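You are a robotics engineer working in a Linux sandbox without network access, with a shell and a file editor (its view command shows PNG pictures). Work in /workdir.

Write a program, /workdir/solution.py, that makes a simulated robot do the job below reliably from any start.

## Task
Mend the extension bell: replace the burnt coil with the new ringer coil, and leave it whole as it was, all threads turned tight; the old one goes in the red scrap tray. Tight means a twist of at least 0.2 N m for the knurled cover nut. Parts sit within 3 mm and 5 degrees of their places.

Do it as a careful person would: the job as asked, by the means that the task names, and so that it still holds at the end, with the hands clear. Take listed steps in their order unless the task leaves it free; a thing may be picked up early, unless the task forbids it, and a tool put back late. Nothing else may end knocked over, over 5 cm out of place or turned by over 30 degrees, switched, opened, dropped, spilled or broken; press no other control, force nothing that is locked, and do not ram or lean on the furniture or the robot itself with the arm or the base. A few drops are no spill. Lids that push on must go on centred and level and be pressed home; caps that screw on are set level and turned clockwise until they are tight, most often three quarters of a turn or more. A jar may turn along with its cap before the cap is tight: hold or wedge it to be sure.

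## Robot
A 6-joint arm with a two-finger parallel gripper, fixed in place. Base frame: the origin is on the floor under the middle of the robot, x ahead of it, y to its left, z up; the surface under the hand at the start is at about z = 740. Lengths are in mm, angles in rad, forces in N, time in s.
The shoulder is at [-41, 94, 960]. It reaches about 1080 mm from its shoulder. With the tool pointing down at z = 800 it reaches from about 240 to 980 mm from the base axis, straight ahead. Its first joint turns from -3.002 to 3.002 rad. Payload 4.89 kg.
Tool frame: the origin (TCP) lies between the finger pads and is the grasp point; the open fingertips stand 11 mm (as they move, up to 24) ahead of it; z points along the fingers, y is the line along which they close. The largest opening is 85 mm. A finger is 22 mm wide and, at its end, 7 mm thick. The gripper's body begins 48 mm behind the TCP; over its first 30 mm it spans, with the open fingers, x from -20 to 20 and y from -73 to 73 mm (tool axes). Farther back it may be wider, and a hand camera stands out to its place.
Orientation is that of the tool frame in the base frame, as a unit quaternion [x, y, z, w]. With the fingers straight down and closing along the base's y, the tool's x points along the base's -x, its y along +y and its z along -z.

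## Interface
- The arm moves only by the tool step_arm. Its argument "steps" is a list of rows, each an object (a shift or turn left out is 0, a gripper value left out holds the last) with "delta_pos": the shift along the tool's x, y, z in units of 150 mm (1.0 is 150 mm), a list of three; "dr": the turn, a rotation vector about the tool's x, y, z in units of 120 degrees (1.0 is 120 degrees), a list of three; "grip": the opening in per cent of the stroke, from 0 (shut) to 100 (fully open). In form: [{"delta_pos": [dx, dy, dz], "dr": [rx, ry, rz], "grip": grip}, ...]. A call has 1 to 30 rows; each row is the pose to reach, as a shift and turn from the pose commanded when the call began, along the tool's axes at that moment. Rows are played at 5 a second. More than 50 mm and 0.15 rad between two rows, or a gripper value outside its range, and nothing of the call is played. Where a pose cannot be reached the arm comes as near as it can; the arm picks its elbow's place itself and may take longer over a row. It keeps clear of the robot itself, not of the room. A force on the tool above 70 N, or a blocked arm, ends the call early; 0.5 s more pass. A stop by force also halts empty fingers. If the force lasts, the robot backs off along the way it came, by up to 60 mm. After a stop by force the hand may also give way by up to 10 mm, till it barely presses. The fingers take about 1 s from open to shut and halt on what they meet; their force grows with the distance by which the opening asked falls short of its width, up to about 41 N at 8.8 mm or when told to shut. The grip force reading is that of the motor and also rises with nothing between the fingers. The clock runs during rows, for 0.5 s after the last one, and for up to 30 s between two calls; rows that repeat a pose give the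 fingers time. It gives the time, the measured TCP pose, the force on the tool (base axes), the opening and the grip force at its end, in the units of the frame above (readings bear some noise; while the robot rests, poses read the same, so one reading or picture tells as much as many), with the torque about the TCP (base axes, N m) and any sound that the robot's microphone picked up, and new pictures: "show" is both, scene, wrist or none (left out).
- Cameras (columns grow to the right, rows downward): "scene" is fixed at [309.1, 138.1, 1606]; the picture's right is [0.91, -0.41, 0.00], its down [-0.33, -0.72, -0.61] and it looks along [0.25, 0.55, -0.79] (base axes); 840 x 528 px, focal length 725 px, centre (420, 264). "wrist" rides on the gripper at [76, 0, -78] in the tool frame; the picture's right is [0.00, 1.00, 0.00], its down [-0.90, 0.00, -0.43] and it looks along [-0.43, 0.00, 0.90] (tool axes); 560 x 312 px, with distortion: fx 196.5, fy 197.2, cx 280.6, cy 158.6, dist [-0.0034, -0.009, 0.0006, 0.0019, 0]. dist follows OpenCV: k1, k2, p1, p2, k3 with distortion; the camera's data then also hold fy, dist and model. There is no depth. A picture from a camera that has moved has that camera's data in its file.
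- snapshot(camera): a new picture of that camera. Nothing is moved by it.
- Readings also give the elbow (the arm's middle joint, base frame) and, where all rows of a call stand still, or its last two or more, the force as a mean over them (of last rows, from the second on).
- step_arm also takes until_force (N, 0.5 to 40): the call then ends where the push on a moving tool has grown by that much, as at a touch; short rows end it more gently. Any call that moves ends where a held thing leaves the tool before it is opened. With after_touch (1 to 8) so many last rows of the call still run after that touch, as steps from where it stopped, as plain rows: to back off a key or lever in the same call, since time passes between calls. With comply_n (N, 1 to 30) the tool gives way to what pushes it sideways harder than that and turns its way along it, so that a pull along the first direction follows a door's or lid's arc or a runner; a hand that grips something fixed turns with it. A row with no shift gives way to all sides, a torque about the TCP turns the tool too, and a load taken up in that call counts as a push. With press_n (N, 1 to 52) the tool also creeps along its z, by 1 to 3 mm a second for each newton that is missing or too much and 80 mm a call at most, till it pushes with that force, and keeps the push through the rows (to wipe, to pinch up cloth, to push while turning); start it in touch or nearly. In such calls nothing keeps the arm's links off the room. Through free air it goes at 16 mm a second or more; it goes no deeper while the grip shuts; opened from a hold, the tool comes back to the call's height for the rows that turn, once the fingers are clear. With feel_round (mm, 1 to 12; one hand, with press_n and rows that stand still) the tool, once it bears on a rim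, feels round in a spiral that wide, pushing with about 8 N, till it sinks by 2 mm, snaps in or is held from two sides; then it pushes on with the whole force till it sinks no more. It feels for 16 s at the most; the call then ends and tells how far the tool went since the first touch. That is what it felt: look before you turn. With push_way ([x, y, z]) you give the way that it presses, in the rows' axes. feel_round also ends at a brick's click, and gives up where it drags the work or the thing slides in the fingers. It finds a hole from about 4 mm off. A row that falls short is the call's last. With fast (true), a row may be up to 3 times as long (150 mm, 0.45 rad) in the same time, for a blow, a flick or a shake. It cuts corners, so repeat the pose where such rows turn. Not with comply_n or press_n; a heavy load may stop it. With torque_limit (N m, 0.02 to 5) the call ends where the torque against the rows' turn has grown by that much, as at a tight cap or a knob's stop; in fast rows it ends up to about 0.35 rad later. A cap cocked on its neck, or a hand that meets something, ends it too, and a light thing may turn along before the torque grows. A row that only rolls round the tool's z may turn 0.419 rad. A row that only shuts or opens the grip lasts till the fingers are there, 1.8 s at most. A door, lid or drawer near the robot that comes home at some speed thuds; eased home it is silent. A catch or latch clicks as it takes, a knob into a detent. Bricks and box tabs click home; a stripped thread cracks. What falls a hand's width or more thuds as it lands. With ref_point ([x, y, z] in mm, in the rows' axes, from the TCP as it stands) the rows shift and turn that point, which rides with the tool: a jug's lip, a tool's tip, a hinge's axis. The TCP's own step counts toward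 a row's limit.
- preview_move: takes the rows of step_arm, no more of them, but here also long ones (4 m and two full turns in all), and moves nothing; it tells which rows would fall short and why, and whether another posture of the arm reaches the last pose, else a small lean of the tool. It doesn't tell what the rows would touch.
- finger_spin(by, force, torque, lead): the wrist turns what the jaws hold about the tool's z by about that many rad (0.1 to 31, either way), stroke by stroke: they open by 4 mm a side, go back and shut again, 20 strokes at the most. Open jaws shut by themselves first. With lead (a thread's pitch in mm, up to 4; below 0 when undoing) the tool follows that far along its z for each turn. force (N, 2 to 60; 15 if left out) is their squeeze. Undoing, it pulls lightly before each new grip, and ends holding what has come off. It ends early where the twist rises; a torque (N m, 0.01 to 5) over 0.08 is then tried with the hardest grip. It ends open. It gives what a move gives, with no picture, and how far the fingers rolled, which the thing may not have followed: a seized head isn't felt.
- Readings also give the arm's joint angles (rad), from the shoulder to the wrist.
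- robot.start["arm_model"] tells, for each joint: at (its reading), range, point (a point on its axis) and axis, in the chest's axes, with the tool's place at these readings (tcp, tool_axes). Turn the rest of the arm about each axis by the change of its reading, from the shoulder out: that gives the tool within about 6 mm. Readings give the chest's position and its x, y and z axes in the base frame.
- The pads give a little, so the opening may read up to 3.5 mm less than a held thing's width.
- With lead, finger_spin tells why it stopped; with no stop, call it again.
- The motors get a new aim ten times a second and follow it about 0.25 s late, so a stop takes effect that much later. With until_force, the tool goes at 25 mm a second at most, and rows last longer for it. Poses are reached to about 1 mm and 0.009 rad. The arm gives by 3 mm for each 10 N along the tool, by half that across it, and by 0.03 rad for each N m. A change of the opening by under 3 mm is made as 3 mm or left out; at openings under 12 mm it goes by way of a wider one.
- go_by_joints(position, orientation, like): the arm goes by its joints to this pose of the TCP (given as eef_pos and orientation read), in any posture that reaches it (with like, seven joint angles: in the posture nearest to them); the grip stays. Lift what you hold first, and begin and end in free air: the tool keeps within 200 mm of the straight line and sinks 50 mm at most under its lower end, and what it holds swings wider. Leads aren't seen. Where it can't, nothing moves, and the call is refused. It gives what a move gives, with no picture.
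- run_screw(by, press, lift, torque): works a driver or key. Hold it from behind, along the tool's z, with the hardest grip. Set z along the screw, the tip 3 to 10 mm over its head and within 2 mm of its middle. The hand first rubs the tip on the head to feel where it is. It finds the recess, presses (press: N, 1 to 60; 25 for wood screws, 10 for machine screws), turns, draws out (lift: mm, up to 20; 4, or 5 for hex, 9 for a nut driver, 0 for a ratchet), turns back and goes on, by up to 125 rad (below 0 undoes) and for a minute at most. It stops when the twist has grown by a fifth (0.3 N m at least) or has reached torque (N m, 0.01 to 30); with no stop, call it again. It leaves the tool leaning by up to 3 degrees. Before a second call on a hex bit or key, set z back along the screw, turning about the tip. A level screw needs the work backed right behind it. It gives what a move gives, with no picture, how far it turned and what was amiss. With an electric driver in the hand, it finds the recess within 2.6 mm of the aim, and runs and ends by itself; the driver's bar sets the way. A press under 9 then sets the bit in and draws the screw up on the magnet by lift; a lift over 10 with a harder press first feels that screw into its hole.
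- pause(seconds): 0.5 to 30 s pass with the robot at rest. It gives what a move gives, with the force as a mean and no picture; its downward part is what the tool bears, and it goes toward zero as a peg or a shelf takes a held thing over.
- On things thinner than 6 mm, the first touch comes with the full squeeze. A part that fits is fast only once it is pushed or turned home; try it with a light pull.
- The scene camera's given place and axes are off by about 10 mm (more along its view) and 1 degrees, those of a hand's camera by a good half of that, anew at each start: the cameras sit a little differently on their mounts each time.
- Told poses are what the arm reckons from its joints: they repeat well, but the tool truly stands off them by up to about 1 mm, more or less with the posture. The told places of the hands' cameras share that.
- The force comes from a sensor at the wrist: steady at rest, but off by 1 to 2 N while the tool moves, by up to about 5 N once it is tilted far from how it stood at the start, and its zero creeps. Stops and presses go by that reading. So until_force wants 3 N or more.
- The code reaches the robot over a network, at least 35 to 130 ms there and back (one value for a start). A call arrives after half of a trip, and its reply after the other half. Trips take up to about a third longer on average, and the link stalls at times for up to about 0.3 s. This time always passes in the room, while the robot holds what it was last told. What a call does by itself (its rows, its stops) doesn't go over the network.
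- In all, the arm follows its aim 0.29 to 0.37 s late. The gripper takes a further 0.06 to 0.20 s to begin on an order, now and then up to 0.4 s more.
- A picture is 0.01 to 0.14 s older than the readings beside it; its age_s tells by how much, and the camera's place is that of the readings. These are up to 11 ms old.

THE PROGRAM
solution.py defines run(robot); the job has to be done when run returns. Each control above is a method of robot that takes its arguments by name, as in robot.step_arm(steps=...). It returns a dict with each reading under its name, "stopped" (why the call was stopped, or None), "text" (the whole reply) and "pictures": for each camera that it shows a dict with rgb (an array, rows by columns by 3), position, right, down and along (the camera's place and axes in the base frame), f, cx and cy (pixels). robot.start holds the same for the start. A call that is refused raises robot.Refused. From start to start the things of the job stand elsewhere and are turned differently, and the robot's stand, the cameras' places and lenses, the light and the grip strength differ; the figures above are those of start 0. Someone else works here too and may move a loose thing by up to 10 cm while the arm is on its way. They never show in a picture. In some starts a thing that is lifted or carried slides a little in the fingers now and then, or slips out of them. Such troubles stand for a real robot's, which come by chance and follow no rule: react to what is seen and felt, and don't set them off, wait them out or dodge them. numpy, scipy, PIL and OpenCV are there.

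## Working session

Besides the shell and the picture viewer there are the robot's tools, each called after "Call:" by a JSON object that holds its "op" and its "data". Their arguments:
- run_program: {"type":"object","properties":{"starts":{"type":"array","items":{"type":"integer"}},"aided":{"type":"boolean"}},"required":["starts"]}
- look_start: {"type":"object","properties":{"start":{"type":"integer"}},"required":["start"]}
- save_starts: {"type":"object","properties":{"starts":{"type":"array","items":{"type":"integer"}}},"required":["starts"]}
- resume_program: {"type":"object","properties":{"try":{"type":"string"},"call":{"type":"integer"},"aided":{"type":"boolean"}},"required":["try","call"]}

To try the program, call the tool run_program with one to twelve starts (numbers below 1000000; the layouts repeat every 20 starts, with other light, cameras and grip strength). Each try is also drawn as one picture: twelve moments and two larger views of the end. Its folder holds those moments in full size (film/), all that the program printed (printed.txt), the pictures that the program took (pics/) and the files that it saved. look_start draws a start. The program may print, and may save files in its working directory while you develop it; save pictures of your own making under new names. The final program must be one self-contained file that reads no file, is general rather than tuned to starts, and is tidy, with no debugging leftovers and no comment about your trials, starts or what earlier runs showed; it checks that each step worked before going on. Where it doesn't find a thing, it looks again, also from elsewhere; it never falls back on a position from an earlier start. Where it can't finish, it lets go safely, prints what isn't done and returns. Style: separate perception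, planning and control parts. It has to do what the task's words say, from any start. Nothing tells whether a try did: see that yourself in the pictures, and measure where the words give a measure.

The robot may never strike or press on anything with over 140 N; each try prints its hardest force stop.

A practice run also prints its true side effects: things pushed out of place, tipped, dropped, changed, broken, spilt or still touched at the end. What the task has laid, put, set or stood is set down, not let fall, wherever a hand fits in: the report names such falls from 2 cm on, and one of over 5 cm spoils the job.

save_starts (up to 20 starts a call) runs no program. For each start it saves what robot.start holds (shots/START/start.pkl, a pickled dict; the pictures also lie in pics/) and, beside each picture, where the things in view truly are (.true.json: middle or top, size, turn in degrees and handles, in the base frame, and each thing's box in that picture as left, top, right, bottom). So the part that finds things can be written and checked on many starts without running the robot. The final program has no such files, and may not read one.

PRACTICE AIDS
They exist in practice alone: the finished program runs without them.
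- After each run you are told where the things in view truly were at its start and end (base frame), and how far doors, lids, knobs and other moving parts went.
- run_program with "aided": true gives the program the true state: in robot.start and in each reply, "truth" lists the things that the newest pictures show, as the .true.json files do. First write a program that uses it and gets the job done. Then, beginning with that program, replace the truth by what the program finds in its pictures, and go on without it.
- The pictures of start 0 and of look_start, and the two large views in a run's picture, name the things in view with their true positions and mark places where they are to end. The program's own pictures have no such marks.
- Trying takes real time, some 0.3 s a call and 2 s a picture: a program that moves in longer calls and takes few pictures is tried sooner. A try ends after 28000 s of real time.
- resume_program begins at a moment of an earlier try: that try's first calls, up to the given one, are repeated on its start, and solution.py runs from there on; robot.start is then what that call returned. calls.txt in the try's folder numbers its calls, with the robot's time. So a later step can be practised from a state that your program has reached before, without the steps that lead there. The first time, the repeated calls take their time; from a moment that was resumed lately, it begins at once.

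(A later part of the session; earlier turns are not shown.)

View /workdir/pics/v.png

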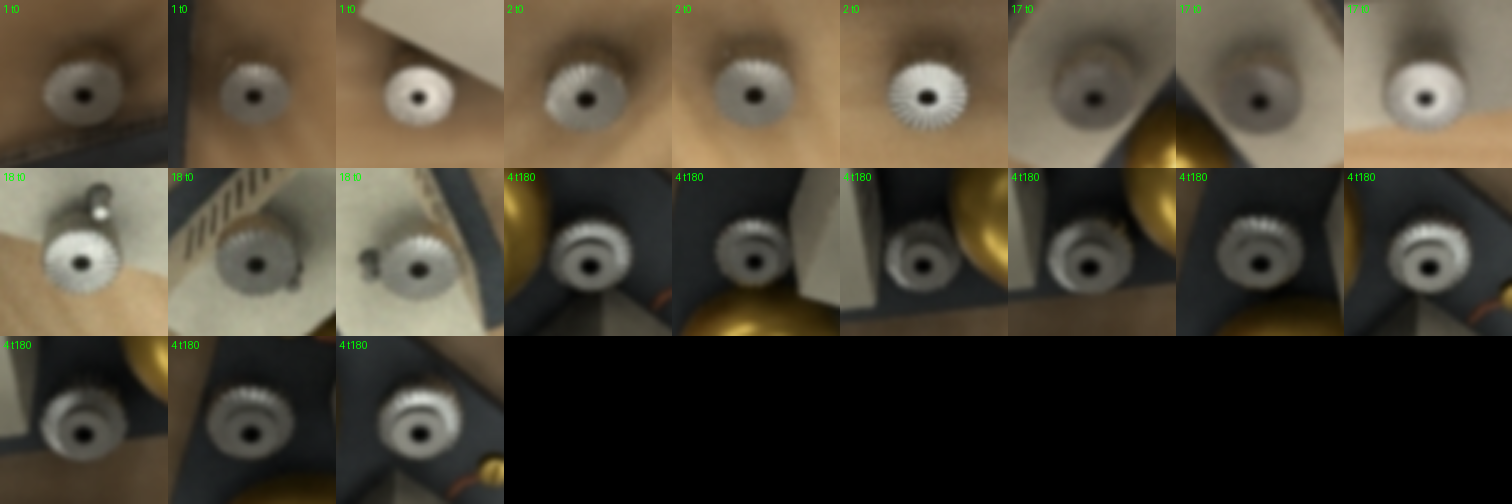

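```bash
cd /workdir; wc -l src/*.py; cat src/a_head.py src/b_models.py
```

```text
  139 src/a_head.py
  189 src/b_models.py
  490 src/c_percept.py
  510 src/d_plan.py
  732 src/e_control.py
 2060 total
"""Mends the extension bell: swaps the burnt coil for the new one and screws the bell together again.

Lengths are in mm, angles in rad, forces in N. A pose is a 4 x 4 matrix in the robot's base frame.
"""
import functools
import itertools
import math
from dataclasses import dataclass

import cv2
import numpy as np
from scipy import ndimage
from scipy.optimize import least_squares
from scipy.spatial.transform import Rotation

TABLE = 740.0
X, Y, Z = np.eye(3)


class Trouble(Exception):
    """A step did not work, but may when it is tried again."""


class GiveUp(Exception):
    """The job cannot be finished."""


# ----------------------------------------------------------------------------------------------
# Geometry
# ----------------------------------------------------------------------------------------------

def make_pose(position=(0, 0, 0), axes=np.eye(3)):
    """One pose, or a stack of them from stacked positions or axes."""
    position, axes = np.asarray(position, float), np.asarray(axes, float)
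    pose = np.zeros(np.broadcast_shapes(position.shape[:-1], axes.shape[:-2]) + (4, 4))
    pose[..., :3, :3], pose[..., :3, 3], pose[..., 3, 3] = axes, position, 1
    return pose


def turn(rotation_vector):
    vectors = np.asarray(rotation_vector, float)
    return Rotation.from_rotvec(vectors.reshape(-1, 3)).as_matrix().reshape(vectors.shape + (3,))


def swing(start, end):
    """The least turn that takes one unit vector to another."""
    axis = np.cross(start, end)
    return turn(unit(axis) * math.atan2(np.linalg.norm(axis), start @ end))


def wrapped(angle):
    return (angle + math.pi) % (2 * math.pi) - math.pi


def pointing_down(heading):
    """Axes of the tool with its fingers down and its x axis along the heading."""
    return turn(heading * Z) @ np.diag([1.0, -1.0, -1.0])


def flat_pose(position, heading=0.0):
    return make_pose(position, turn(np.multiply.outer(heading, Z)))


def nudged(pose, change):
    """The pose shifted by change[:3] and turned about its own origin by change[3:], in base axes."""
    change = np.asarray(change, float)
    return make_pose(pose[..., :3, 3] + change[..., :3], turn(change[..., 3:]) @ pose[..., :3, :3])


def shifted(pose, shift):
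    return make_pose(pose[..., :3, 3] + shift, pose[..., :3, :3])


def half_turned(pose):
    return pose @ flat_pose(np.zeros(3), math.pi)


def upturned(pose):
    return pose @ make_pose(axes=turn(math.pi * X))


def inverse(pose):
    return np.linalg.inv(pose)


def place(pose, points):
    """The points, given in the frame of the pose (or of each pose), in the outer frame."""
    return np.asarray(points, float) @ np.swapaxes(pose[..., :3, :3], -1, -2) + pose[..., None, :3, 3]


def origin(pose):
    return pose[..., :3, 3]


def heading_of(pose):
    return math.atan2(pose[1, 0], pose[0, 0])


def difference(start, end):
    """The change with which nudged takes one pose to the other."""
    rotation = Rotation.from_matrix(end[:3, :3] @ start[:3, :3].T)
    return np.concatenate([origin(end) - origin(start), rotation.as_rotvec()])


def distance(a, b):
    return float(np.linalg.norm(origin(a) - origin(b)))


def unit(vectors):
    return vectors / (np.linalg.norm(vectors, axis=-1, keepdims=True) + 1e-9)


def grid(*ranges):
    return np.stack(np.meshgrid(*ranges, indexing="ij"), -1).reshape(-1, len(ranges)).astype(float)


def circle(radius, count, centre=(0, 0, 0)):
    angles = (np.arange(count) + 0.5) * 2 * math.pi / count
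    return np.column_stack([np.cos(angles), np.sin(angles), 0 * angles]) * radius + centre


def spread(length, pitch):
    """Evenly spaced coordinates over a centred length."""
    count = max(1, round(length / pitch))
    return ((np.arange(count) + 0.5) / count - 0.5) * length


def ramped(values, slope):
    """The least values, not below the given ones, that change by at most slope from one to the next."""
    steps = np.arange(len(values))
    return (values - slope * np.abs(steps[:, None] - steps)).max(1)


def rectangle(half_x, half_y, height, pitch):
    """Points along the sides of a level, centred rectangle."""
    return np.vstack([grid((-half_x, half_x), spread(2 * half_y, pitch), (height,)),
                      grid(spread(2 * half_x, pitch), (-half_y, half_y), (height,))])


# ----------------------------------------------------------------------------------------------
# What the things look like
# ----------------------------------------------------------------------------------------------

# Lowest and highest log(R/G), log(B/G) and log(G) of each material, relative to the table's colour.
MATERIALS = {
    "wood": ((-0.04, -0.08, -0.7), (0.05, 0.06, 0.45)),
    "plate": ((-0.32, 0.29, -1.6), (-0.20, 0.45, -0.35)),
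    "brass": ((-0.08, -0.90, -1.0), (0.12, -0.35, 0.55)),
    "beige": ((-0.18, 0.09, -1.3), (-0.09, 0.22, 0.60)),
    "steel": ((-0.20, 0.16, -1.1), (-0.12, 0.28, 0.75)),
    "mirrored wood": ((-0.12, -0.12, -1.7), (0.10, 0.16, -0.25)),
    "copper": ((0.17, -1.00, -1.5), (0.65, -0.11, 0.35)),
    "black": ((-0.14, 0.10, -3.5), (0.10, 0.34, -0.9)),
    "red": ((0.50, 0.00, -2.0), (1.30, 0.45, -0.2)),
}
COLOUR_BLUR = np.array([0.025, 0.035, 0.15], np.float32)


class Shape:
    """A thing as samples of its faces and of its edges, about its own middle.

    A row of skin holds a point and its normal. A row of edges holds a point on the border of a face,
    the border's tangent, the face's normal, the way onto the face and the next face's normal.
    Shades are the heights and radii of discs by which a round thing hides parts of itself.
    Bores are the mouths of its holes, which look dark.
    """

    def __init__(self, material, size, skin, edges, is_round=False, shades=()):
        self.material, self.size, self.is_round = material, np.array(size, float), is_round
        self.shades, self.bores = shades, []
        self.skin, self.edges = np.array(skin, float), np.array(edges, float)
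        self.corners = grid(*[(-s / 2, s / 2) for s in size])
        if is_round:
            self.corners = np.vstack([circle(size[0] / 2, 12, s * size[2] / 2 * Z) for s in (-1, 1)])

    def with_hole(self, centre, radius, count=8):
        normal = np.sign(centre[2]) * Z
        rim = [(centre + radius * out, np.cross(Z, out), normal, out, normal) for out in circle(1, count)]
        self.edges = np.concatenate([self.edges, rim])
        off_hole = np.linalg.norm(self.skin[:, 0] - centre, axis=1) > radius + 1
        self.skin = self.skin[off_hole]
        if self.material == "steel":
            self.bores.append(np.vstack([centre, circle(radius + 2.2, 6, centre)]))
        return self


def box(material, size, pitch):
    half, axes = np.array(size) / 2, np.eye(3)
    skin, edges = [], []
    for a in range(3):
        b, c = (a + 1) % 3, (a + 2) % 3
        for side, u, v in grid((-1, 1), spread(size[b], pitch), spread(size[c], pitch)):
            skin.append((side * half[a] * axes[a] + u * axes[b] + v * axes[c], side * axes[a]))
        for u, side_b, side_c in grid(spread(size[a], pitch), (-1, 1), (-1, 1)):
            one, other = side_b * axes[b], side_c * axes[c]
            point = u * axes[a] + half[b] * one + half[c] * other
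            edges += [(point, axes[a], one, -other, other), (point, axes[a], other, -one, one)]
    return Shape(material, size, skin, edges)


def drum(end_radius, side_radius, low, high):
    """Skin and edges of an upright cylinder, sampled as it is seen from its +x side."""
    skin, edges = [], []
    for (end, height), out in itertools.product(((-Z, low), (Z, high)), circle(1, round(end_radius))):
        skin.append((0.65 * end_radius * out + height * Z, end))
        point, tangent = end_radius * out + height * Z, np.cross(Z, out)
        edges.append((point, tangent, end, -out, out))
        if out[0] > 0:
            edges.append((point, tangent, out, -end, end))
    for height in spread(high - low, 5) + (low + high) / 2:
        skin += [(side_radius * out + height * Z, out) for out in circle(1, round(side_radius)) if out[0] > 0]
        edges += [(side_radius * (0.09 * X + side) + height * Z, Z, X, -side, -X) for side in (-Y, Y)]
    return np.array(skin), np.array(edges)


def bobbin(material):
    return Shape(material, (28.4, 28.4, 32), *drum(14.2, 13, -16, 16), is_round=True)


def knurled_nut():
    """A disc on a narrower boss."""
    (disc_skin, disc_edges), (boss_skin, boss_edges) = drum(12.9, 13, -3, 6.8), drum(7, 7, -8, -3)
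    skin = np.vstack([disc_skin, boss_skin[boss_skin[:, 0, 2] < -3]])
    edges = np.vstack([disc_edges, boss_edges[boss_edges[:, 0, 2] < -3]])
    return Shape("steel", (25.8, 25.8, 16), skin, edges, is_round=True, shades=((-3, 12.9), (-8, 7)))


def drilled(shape, radius, places=(0,)):
    for x, side in itertools.product(places, (-1, 1)):
        shape.with_hole(x * X + side * shape.size[2] / 2 * Z, radius)
    return shape


def plate_outline():
    """The straight stretches of the base plate's upper and lower edges, in the bell's frame."""
    edges = []
    for out, reach, length in ((X, 90, 128), (-X, 90, 128), (Y, 80, 148), (-Y, 80, 148)):
        along = np.cross(Z, out)
        for point in reach * out + np.outer(spread(length, 5), along):
            edges += [(point + 12 * Z, along, Z, -out, out), (point + 5 * Z, along, out, Z, -Z)]
    return Shape("plate", (180, 160, 24), np.zeros((0, 2, 3)), edges)


# The bell's frame lies on the table under the middle of its plate, with +y toward the gongs.
PLATE_TOP = 13.0
STUD = np.array([0, -41.0, 0])
CORE_SPACING = 27.0
PIN_TIPS = STUD + np.array([[0, 0, 74], [-CORE_SPACING, 0, 57], [CORE_SPACING, 0, 57]])
GONGS = np.array([[-41.5, 40, 0], [41.5, 40, 0]])

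# The tray's frame lies on the table under its middle.
TRAY_FLOOR = 4.0
TRAY_RIM = grid((-60, 60), (-50, 50), (25,))

PLATE = plate_outline()
COVER = box("beige", (102, 50, 49), 12).with_hole(24.5 * Z, 3.5)
YOKE = drilled(box("steel", (80, 18, 9), 8), 4.1, (-CORE_SPACING, 0, CORE_SPACING))
NUT = drilled(knurled_nut(), 3.2)
COIL = drilled(bobbin("copper"), 4.2)
BURNT_COIL = drilled(bobbin("black"), 4.2)

# Points that show a material from nearly anywhere above.
TRAY_PATTERN = {
    "red": np.vstack([rectangle(57, 47, 25, 12), rectangle(50, 38, TRAY_FLOOR, 25)]),
    "wood": np.vstack([rectangle(72, 62, 12, 20), rectangle(84, 74, 12, 30)]),
}
BELL_PATTERN = {
    "plate": np.vstack([grid((-83, 83), spread(70, 12) - 25, (PLATE_TOP,)),
                        grid(spread(150, 15), (-74,), (PLATE_TOP,)),
                        grid((-68, -55, 55, 68), (-5,), (PLATE_TOP,))]),
    "brass": np.vstack([circle(20, 10, gong + 38 * Z) for gong in GONGS]),
    "wood": np.vstack([grid((-112, 112), spread(150, 25), (0,)), grid(spread(170, 25), (-104, 108), (0,))]),
}

# The fixed parts of the bell as points whose hull is filled up to their height.
BELL_BLOCKS = [
    grid((-90, 90), (-80, 80), (PLATE_TOP,)),
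    grid((-80, 80), (-63, -20), (16,)),
    grid((-7, 7), (-7, 45), (36,)),
    *[circle(3.5, 8, tip) for tip in PIN_TIPS],
    *[circle(radius, 16, gong + top * Z) for gong in GONGS for radius, top in ((33, 32), (27, 41), (17, 49))],
]


def upward(shape, pose):
    """The direction, in base axes, of the face or flank of the thing that looks highest."""
    axes = pose[:3, :3].T
    if shape.is_round:
        axes = np.array([axes[2], unit(Z - axes[2] * axes[2, 2])])
    axis = axes[np.argmax(np.abs(axes[:, 2]))]
    return axis * np.sign(axis[2])


def levelled(shape, pose):
    return make_pose(origin(pose), swing(upward(shape, pose), Z) @ pose[:3, :3])


def extent(shape, pose, direction):
    """How far the thing reaches from its middle in a direction given in base axes."""
    own = np.abs(direction @ pose[..., :3, :3])
    if shape.is_round:
        return (np.hypot(own[..., 0], own[..., 1]) * shape.size[0] + own[..., 2] * shape.size[2]) / 2
    return own @ shape.size / 2


def lowest(shape, pose):
    return pose[..., 2, 3] - extent(shape, pose, Z)


def at_rest(shape, pose, support):
    """The nearest pose in which the thing lies flat on a support of that height."""
    pose = levelled(shape, pose)
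    return shifted(pose, (support - lowest(shape, pose)) * Z)


@dataclass(eq=False)
class Part:
    """A loose part of the bell, and what is known of its whereabouts."""
    name: str
    shape: Shape
    seat: np.ndarray         # its middle when fitted, in the bell's frame
    bite: float              # how far below its top the fingertips reach
    pose: np.ndarray = None  # None while it is fitted
    lost: bool = False       # it has to be searched for, near its last pose
    doubted: tuple = ()      # places where it seemed to be, but could not be taken
    failed: tuple = ()       # poses of the tool with which it could not be taken
```

```bash
cd /workdir; sed -n 1,420p src/c_percept.py
```

```text
# ----------------------------------------------------------------------------------------------
# Perception
# ----------------------------------------------------------------------------------------------

# Leeways along and about x, y and z.
RESTING = (5, 5, 0.01, 1e-4, 1e-4, 0.06)
SEATED = (2, 2, 0.01, 1e-4, 1e-4, 0.035)
HELD = (1, 0.3, 0.01, 1e-4, 1e-4, 1e-4)
SLID = (4, 0.3, 4, 1e-4, 0.1, 1e-4)
RECOGNISED = 0.5


def fingertip(opening):
    """How far the fingertips stand ahead of the TCP at this opening."""
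    return float(np.interp(opening, (0, 26, 41, 47, 60, 72, 85), (23.9, 23.5, 22.4, 21.3, 19, 15.8, 11)))


def finger_blocks(opening):
    """Corners of convex blocks, in the tool frame, that enclose the fingers and the palm."""
    tip, inner = fingertip(opening), opening / 2
    blocks = [grid((-20, 20), (-45, 45), (-70, -52))]
    for side in (-1, 1):
        pad = np.vstack([grid((-12, 12), (inner, inner + 9), (tip + 1,)),
                         grid((-12, 12), (inner, inner + 16), (tip - 39,))])
        link = np.vstack([grid((-15, 15), (inner + 1, inner + 21), (tip - 39,)),
                          grid((-15, 15), (inner + 37,), (tip - 56,)), grid((-20, 20), (7, 55), (-66,))])
        blocks += [pad * (1, side, 1), link * (1, side, 1)]
    return blocks


class Mount:
    """How a camera truly sits, relative to its told place."""

    def __init__(self):
        self.error = np.eye(4)


class View:
    """One picture, free of lens distortion, with its camera's place."""

    def __init__(self, picture, mount):
        self.mount = mount
        axes = np.column_stack([picture["right"], picture["down"], picture["along"]])
        self.told = make_pose(picture["position"], Rotation.from_matrix(axes).as_matrix())
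        self.lens = np.array([[picture["f"], 0, picture["cx"]],
                              [0, picture.get("fy", picture["f"]), picture["cy"]], [0, 0, 1]])
        rgb = np.asarray(picture["rgb"], np.float32)
        distortion = np.asarray(picture.get("dist", np.zeros(5)), float)
        maps = cv2.initUndistortRectifyMap(self.lens, distortion, None, self.lens, rgb.shape[1::-1], cv2.CV_32FC1)
        rgb = cv2.remap(rgb, *maps, cv2.INTER_CUBIC, borderMode=cv2.BORDER_REPLICATE).clip(0, 255)
        self.rgb = cv2.GaussianBlur(rgb, (0, 0), 0.7)
        logs = np.log(self.rgb + 4)
        colour = np.dstack([logs[..., 0] - logs[..., 1], logs[..., 2] - logs[..., 1], logs[..., 1]])
        woody = cv2.inRange(colour, (0.05, -0.5, 3.9), (0.4, -0.12, 5.5)) > 0
        self.colour = colour - np.median(colour[woody] if woody.any() else colour.reshape(-1, 3), axis=0)
        self.clear = np.zeros(rgb.shape[:2], np.float32)
        self.clear[3:-3, 3:-3] = 1
        self.ceiling = np.zeros_like(self.clear)
        self._likeness = {}

    @property
    def pose(self):
        return self.told @ self.mount.error

    def project(self, points, poses=np.eye(4)):
        """Pixels of the points as placed by the pose, or by each pose."""
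        matrix = self.lens @ (inverse(self.pose) @ poses)[..., :3, :]
        image = np.float32(points) @ np.float32(np.swapaxes(matrix[..., :3], -1, -2))
        image += np.float32(matrix[..., None, :, 3])
        return np.where(image[..., 2:] > 5, image[..., :2] / np.maximum(image[..., 2:], 5), np.float32(-99))

    def table_points(self):
        """For each pixel, where its ray meets the table's plane."""
        rows, columns = np.indices(self.clear.shape)
        rays = np.dstack([columns, rows, np.ones(rows.shape)]) @ (self.pose[:3, :3] @ np.linalg.inv(self.lens)).T
        return origin(self.pose) + rays * (TABLE - self.pose[2, 3]) / np.minimum(rays[..., 2:], -1e-3)

    def region(self, points, margin):
        """The pixels of the points' convex hull, grown or shrunk by a margin in pixels."""
        hull = cv2.convexHull(self.project(points).clip(-3000, 3000).round().astype(np.int32))
        mask = cv2.fillConvexPoly(np.zeros(self.clear.shape, np.uint8), hull, 1)
        return cv2.polylines(mask, [hull], True, int(margin > 0), 2 * abs(margin)) > 0

    def hide(self, points, margin=1):
        """Leaves the convex hull of the points out of all measurements."""
        self.clear[self.region(points, margin)] = 0

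    def roof(self, points):
        """Notes a face behind which no lower thing can be seen."""
        np.maximum(self.ceiling, points[:, 2].min() - 6, out=self.ceiling, where=self.region(points, 1))

    def sees(self, pixels, heights):
        """From 0 to 1, whether things at these heights, one for each row of pixels, are in sight."""
        return sample(self.clear, pixels) * (sample(self.ceiling, pixels) < heights[:, None])

    def likeness(self, material):
        """Per pixel, from 0 to 1, how well its colour fits the material."""
        if material not in self._likeness:
            low, high = np.float32(MATERIALS[material])
            excess = (self.colour - self.colour.clip(low, high)) / COLOUR_BLUR
            self._likeness[material] = np.exp(-0.5 * (excess ** 2).sum(-1))
        return self._likeness[material]


def sample(image, pixels):
    """The image's values at the pixels (rows x columns x 2); 0 outside it."""
    return cv2.remap(image, np.ascontiguousarray(pixels, np.float32), None, cv2.INTER_LINEAR)


def facing(shape, poses, view):
    """The poses, with round things turned toward the camera, and the camera's place in their frames."""
    eye = np.einsum("...ji,...j->...i", poses[..., :3, :3], origin(view.pose) - origin(poses))
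    if not shape.is_round:
        return poses, eye
    spin = flat_pose(np.zeros(3), np.arctan2(eye[..., 1], eye[..., 0]))
    return poses @ spin, np.stack([np.hypot(eye[..., 0], eye[..., 1]), 0 * eye[..., 0], eye[..., 2]], -1)


def faces_eye(points, normals, eye):
    """Cosine of the angle between each normal and the way to the eye."""
    return (eye @ normals.T - (points * normals).sum(1)) / np.linalg.norm(eye, axis=-1, keepdims=True)


def unshaded(shape, points, eye):
    """For each eye and point, whether no other part of the thing lies between them."""
    result = True
    for height, radius in shape.shades:
        rays = eye[:, None] - points
        share = (height - points[:, 2]) / (rays[..., 2] + 1e-6)
        result &= (share < 1e-4) | (np.linalg.norm(points[:, :2] + share[..., None] * rays[..., :2], axis=-1) > radius)
    return result


def edge_pixels(shape, poses, eye, view):
    """Per pose and edge sample: its pixel, the normal that points off its face, whether it is
    in sight, and whether it lies on the outline. A crease belongs to the face that looks higher."""
    point, tangent, face, inward, neighbour = shape.edges.transpose(1, 0, 2)
    pixels = view.project(point, poses)
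    normal = unit(view.project(point + tangent, poses) - pixels)[..., ::-1] * np.float32([1, -1])
    normal *= -np.sign(((view.project(point + inward, poses) - pixels) * normal).sum(-1, keepdims=True))
    outline = faces_eye(point, neighbour, eye) < 0.02
    higher = poses[..., 2, :3] @ (face - neighbour).T >= 0
    in_sight = (faces_eye(point, face, eye) > 0.05) & (outline | higher) & unshaded(shape, point, eye)
    in_sight &= view.sees(pixels, poses[:, 2, 3]) > 0.99
    return pixels, normal, in_sight, outline


def contrast(a, b):
    return np.linalg.norm(a - b, axis=-1) / (0.25 * (a + b).sum(-1) + 25)


def match_edges(shape, pose, view, reach):
    """Seeks each edge sample within reach pixels across its edge.

    Returns the matched samples' base frame points, their found pixels, normals and weights.
    """
    poses, eye = facing(shape, pose[None], view)
    pixels, normal, in_sight, outline = (a[0] for a in edge_pixels(shape, poses, eye, view))
    steps = np.arange(-reach - 2.5, reach + 2.6, 0.5, dtype=np.float32)
    lines = pixels[:, None] + steps[:, None] * normal[:, None]
    rgb, like = sample(view.rgb, lines), sample(view.likeness(shape.material), lines)
    slope = np.linalg.norm(rgb[:, 2:] - rgb[:, :-2], axis=-1)
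    before, here, after = slope[:, 3:-5], slope[:, 4:-4], slope[:, 5:-3]
    inside, outside = like[:, :-10], like[:, 10:]
    if shape is PLATE:
        trust = inside * sample(view.likeness("wood"), lines)[:, 10:] * outline[:, None]
    else:
        trust = (0.15 + 0.85 * inside) * (1 - 0.6 * outside * outline[:, None])
    trust *= np.minimum(contrast(rgb[:, :-10], rgb[:, 10:]) / 0.15, 1)
    trust *= (here >= before) & (here >= after) & (sample(view.clear, lines)[:, 5:-5] > 0.99)
    best = np.argmax(trust * np.sqrt(here) * np.exp(-0.7 * (steps[5:-5] / reach) ** 2), axis=1)
    pick = np.arange(len(best)), best
    bend = np.minimum(before[pick] - 2 * here[pick] + after[pick], -1e-6)
    offset = steps[5:-5][best] + 0.25 * (before[pick] - after[pick]) / bend
    keep = in_sight & (trust[pick] > 0.05)
    found = pixels + offset[:, None] * normal
    return place(poses[0], shape.edges[keep, 0]), found[keep], normal[keep], trust[pick][keep]


def edge_errors(views, matches, motion):
    """Weighted distances in pixels from the matched points, moved by motion, to their edges."""
    return np.concatenate([((view.project(points, motion) - found) * normal).sum(1) * np.sqrt(weight)
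                           for view, (points, found, normal, weight) in zip(views, matches)])


def solve(errors, start, reach):
    """The parameters, in units of their leeway, that make the errors least."""
    def residuals(x):
        return np.concatenate([errors(x) / 0.4, x])

    def jacobian(x):
        steps = 0.02 * np.eye(len(x))
        return np.column_stack([(residuals(x + step) - residuals(x - step)) / 0.04 for step in steps])

    def loss(squares):
        scale = np.full(len(squares), (0.6 * reach) ** 2)
        scale[-len(start):] = 1e9
        ratio = 1 + squares / scale
        return np.array([scale * np.log(ratio), 1 / ratio, 0 * ratio])

    return least_squares(residuals, start, jacobian, loss=loss, max_nfev=6).x


def refine(shape, pose, views, leeway, axes=np.eye(3), reaches=(6, 4, 2, 2)):
    """Fits the pose to the edges. leeway: how far it may shift along and turn about the axes."""
    def moved(x):
        change = x * leeway
        return nudged(pose, np.concatenate([axes @ change[:3], axes @ change[3:]]))

    x = np.zeros(6)
    for reach in reaches:
        matches = [match_edges(shape, moved(x), view, reach) for view in views]
        back = inverse(moved(x))
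        x = solve(lambda trial: edge_errors(views, matches, moved(trial) @ back), x, reach)
    return moved(x)


def calibrate(bell, views):
    """Fits the hand camera's mount and the bell's pose together to the outline of the plate."""
    mount = views[0].mount

    def moved(x):
        mount.error = nudged(np.eye(4), x[:6] * (6, 6, 10, 0.012, 0.012, 0.012))
        return nudged(bell, (10 * x[6], 10 * x[7], 0, 0, 0, 0.1 * x[8]))

    x = np.zeros(9)
    for reach in (16, 12, 8, 5, 3, 2, 2):
        pose = moved(x)
        matches = [match_edges(PLATE, pose, view, reach) for view in views]
        x = solve(lambda trial: edge_errors(views, matches, moved(trial) @ inverse(pose)), x, reach)
    return moved(x)


def outline_support(bell, views):
    """How many samples of the plate's outline the views bear out to within a pixel."""
    matches = [match_edges(PLATE, bell, view, 2) for view in views]
    near = [np.abs(((view.project(points) - found) * normal).sum(1)) < 1
            for view, (points, found, normal, _) in zip(views, matches)]
    return int(sum(weight[ok].sum() for (*_, weight), ok in zip(matches, near)))


def looks_right(shape, view, pixels, normals, poses, eye):
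    """How well the colour at each pixel fits a face with that normal, and how far the face mirrors the table."""
    like = sample(view.likeness(shape.material), pixels)
    if shape.material != "steel":
        return like, 0
    up, eye = poses[:, 2, :3], unit(eye)
    ray_rise = 2 * (eye @ normals.T) * (up @ normals.T) - (up * eye).sum(1, keepdims=True)
    mirrors = np.clip(0.5 - 2 * ray_rise, 0, 1)
    return np.maximum(like, mirrors * sample(view.likeness("mirrored wood"), pixels)), mirrors


def bore_mark(shape, poses, eye, view):
    """For each pose, a factor that falls below 1 where a bore should be in sight but is not dark."""
    missing = 0.0
    for bore in shape.bores:
        pixels = view.project(bore, poses)
        light = sample(view.colour, pixels)[..., 2]
        dark = np.clip((np.sort(light[:, 1:])[:, 1] - light[:, 0]) / 0.5, 0, 1)
        head_on = unit(eye)[:, 2] * np.sign(bore[0, 2])
        seen_through = np.interp(head_on, (0.88, 0.94), (0, 1)) * (1 - 0.8 * np.abs(poses[:, 2, 2]))
        in_sight = np.interp(head_on, (0.2, 0.5), (0, 1)) * view.sees(pixels, poses[:, 2, 3])[:, 0]
        missing = missing + in_sight * (1 - seen_through) * (1 - dark) * 2 / len(shape.bores)
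    return 1 - 0.55 * missing


def score(shape, poses, views, gap=1.5, lying=False):
    """For each pose, from 0 to 1, how well the views show the thing there. The yoke's bores are dark
    only when it is lying about."""
    total, weights = 0, 1e-6
    for view in views:
        turned, eye = facing(shape, poses, view)
        point, normal = shape.skin.transpose(1, 0, 2)
        pixels = view.project(point, turned)
        like, _ = looks_right(shape, view, pixels, normal, turned, eye)
        area = faces_eye(point, normal, eye).clip(0) * (0.2 + (turned[:, 2, :3] @ normal.T).clip(0))
        area *= unshaded(shape, point, eye)
        seen = area * view.sees(pixels, poses[:, 2, 3])
        skin = (seen * like).sum(1) / (seen.sum(1) + 1e-6)
        pixels, across, in_sight, outline = edge_pixels(shape, turned, eye, view)
        inner, outer = pixels - gap * across, pixels + gap * across
        like, mirrors = looks_right(shape, view, inner, shape.edges[:, 2], turned, eye)
        edge = np.minimum(contrast(sample(view.rgb, inner), sample(view.rgb, outer)) / 0.2, 1)
        edge *= (0.3 + 0.7 * like) * (1 - 0.6 * sample(view.likeness(shape.material), outer) * outline)
        counts = in_sight * (1 - 0.6 * mirrors)
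        edge = (edge * counts).sum(1) / (counts.sum(1) + 3)
        mark = (0.3 * skin + 0.7 * edge) * (bore_mark(shape, turned, eye, view) if lying or shape is NUT else 1)
        weight = (seen.sum(1) / (area.sum(1) + 1e-6)) ** 2
        total, weights = total + weight * mark, weights + weight
    return total / np.maximum(weights, min(0.4 * len(views), 1.2))


def is_hidden(shape, pose, view):
    """Whether too little of the thing would be in sight at that pose to judge by."""
    return view.sees(view.project(0.8 * shape.corners, pose[None]), pose[None, 2, 3]).mean() < 0.6


def pattern_score(pattern, poses, views):
    """For each pose, from 0 to 1, how well the views show the pattern's colours there."""
    result = 1.0
    for material, points in pattern.items():
        shown, seen = 0, 0
        for view in views:
            pixels = view.project(points, poses)
            clear = sample(view.clear, pixels)
            shown, seen = shown + (clear * sample(view.likeness(material), pixels)).sum(1), seen + clear.sum(1)
        result = result * shown / np.maximum(seen, 0.5 * len(points))
    return result ** (1 / len(pattern))


def in_batches(mark, poses, *arguments):
    return np.concatenate([mark(poses[i:i + 2000], *arguments) for i in range(0, len(poses), 2000)])


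def climb(mark, seeds, leeway, axes=np.eye(3), keep=8, rounds=7):
    """Improves the best seeds by random trials. mark(poses, gap) rates poses, more sharply for a
    smaller gap. Returns the surviving poses and their marks, the best first."""
    random = np.random.default_rng(0)
    order = np.argsort(-in_batches(mark, seeds, 3.0))
    cells = [tuple(cell) for cell in np.round(origin(seeds[order[:40 * keep]]) / 15)]
    crowding = np.array([cells[:i].count(cell) for i, cell in enumerate(cells)])
    poses = seeds[order[np.flatnonzero(crowding < 8)[:keep]]]
    for step, gap in enumerate(np.linspace(3, 1.5, rounds)):
        changes = random.normal(size=(len(poses), 24, 6)) * leeway * 0.7 ** step
        changes[:, 0] = 0
        trials = nudged(poses[:, None], changes @ np.kron(np.eye(2), axes.T))
        marks = in_batches(mark, trials.reshape(-1, 4, 4), gap).reshape(len(poses), -1)
        order = np.argsort(-marks.max(1))[:max(4, int(0.7 * len(poses)))]
        poses, marks = trials[order, marks.argmax(1)[order]], marks.max(1)[order]
    return poses, marks


def showing(views, material, points):
    """For each point, the share of the views that show the material at or near it."""
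    shown, seen = 0, 0
    for view in views:
        pixels = view.project(points)
        columns, rows = np.round(pixels).astype(int).clip(0, np.array(view.clear.shape[::-1]) - 1).T
        clear = view.clear[rows, columns] * (view.ceiling[rows, columns] < points[:, 2])
        shown = shown + clear * cv2.dilate(cv2.blur(view.likeness(material), (3, 3)), np.ones((7, 7)))[rows, columns]
        seen = seen + clear
    return shown / np.maximum(seen, 1)


def square_about(centre, reach, pitch, height=TABLE):
    return grid(spread(2 * reach, pitch) + centre[0], spread(2 * reach, pitch) + centre[1], (height,))


def seek_pattern(pattern, views, centre, reach):
    """The likeliest pose of the pattern on the table near the centre, and its score."""
    material, marks = next(iter(pattern.items()))
    points = square_about(centre, reach, 10)
    points = points[np.argsort(-showing(views, material, points + marks[0, 2] * Z))[:1500]]
    seeds = flat_pose(points[:, None], np.arange(0, 2 * math.pi, math.pi / 12)).reshape(-1, 4, 4)
    poses, scores = climb(lambda trials, _: pattern_score(pattern, trials, views), seeds,
                          np.array([8, 8, 0, 0, 0, 0.12]), keep=30)
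    return poses[0], float(scores[0])


def same_spin(shape, pose, like):
    """A round thing's spin cannot be seen, so it keeps that of the other pose."""
    if not shape.is_round:
        return pose
    return make_pose(origin(pose), swing(like[:3, 2], pose[:3, 2]) @ like[:3, :3])


def locate(shape, guess, views, leeway, axes=np.eye(3)):
    """The thing's pose within about the leeway of the guess, and its score."""
    leeway = np.array(leeway, float)
    wide = leeway * (leeway > (1, 1, 1, 0.03, 0.03, 0.03))
    changes = np.random.default_rng(0).uniform(-1.5, 1.5, (300, 6)) * wide
    changes[0] = 0
    seeds = nudged(guess, changes @ np.kron(np.eye(2), axes.T))
    poses, _ = climb(lambda trials, gap: score(shape, trials, views, gap), seeds, 0.4 * wide, axes, 4, 5)
    pose = same_spin(shape, refine(shape, poses[0], views, leeway, axes, (3, 2, 2)), guess)
    return pose, float(score(shape, pose[None], views)[0])


def seek_standing(shape, views, supports):
    """Searches for a round thing that stands on one of the support points. Returns its pose and score."""
    likely = supports[np.argsort(-showing(views, shape.material, supports + shape.size[2] * Z))[:1500]]
    poses, _ = climb(lambda trials, gap: score(shape, trials, views, gap), make_pose(likely + shape.size[2] / 2 * Z),
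                     np.array([4, 4, 0, 0, 0, 0]), keep=30)
    return locate(shape, poses[0], views, RESTING)


def resting_axes(shape):
    """Orientations in which the thing may be lying, in groups that differ only in their heading."""
    if shape is NUT:
        ways = [(0 * X, 1), (40 * X, 8), (90 * X, 14), (140 * X, 8), (180 * X, 1)]
    elif shape.is_round:
        ways = [(0 * X, 1), (45 * X, 8), (90 * X, 14)]
    else:
        ways = [(0 * X, 34), (90 * X, 34), (90 * Y if shape is COVER else 45 * X, 18)]
    groups = []
    for tilt, count in ways:
        headings = np.arange(count) * 2 * math.pi / count
        half_will_do = shape is not NUT and count > 8
        groups.append(turn(np.outer(headings[:count // 2] if half_will_do else headings, Z)) @ turn(np.radians(tilt)))
    return groups


def look_alikes(shape, pose):
    """Poses that a search easily mistakes for this one: rolled over, or slid along."""
    if shape is YOKE:
        rolls = turn(np.outer(np.radians(np.arange(0, 180, 20)), X))
        return (pose @ make_pose(np.outer(np.arange(-27, 28, 9), X)[:, None], rolls)).reshape(-1, 4, 4)
    return np.array([pose, upturned(pose)])


def seek(shape, views, supports, guesses, plausibility):
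    """Searches for a thing lying anyhow on one of the support points, or near one of the guesses.

    Returns its pose and its score.
    """
    seeds = [np.reshape(guesses, (-1, 4, 4))]
    for group in resting_axes(shape):
        height = extent(shape, group[0], Z)
        shown = showing(views, shape.material, supports + 1.8 * height * Z)
        likely = supports[np.argsort(-shown)[:np.clip(np.sum(shown > 0.35), 80, 800)]]
```

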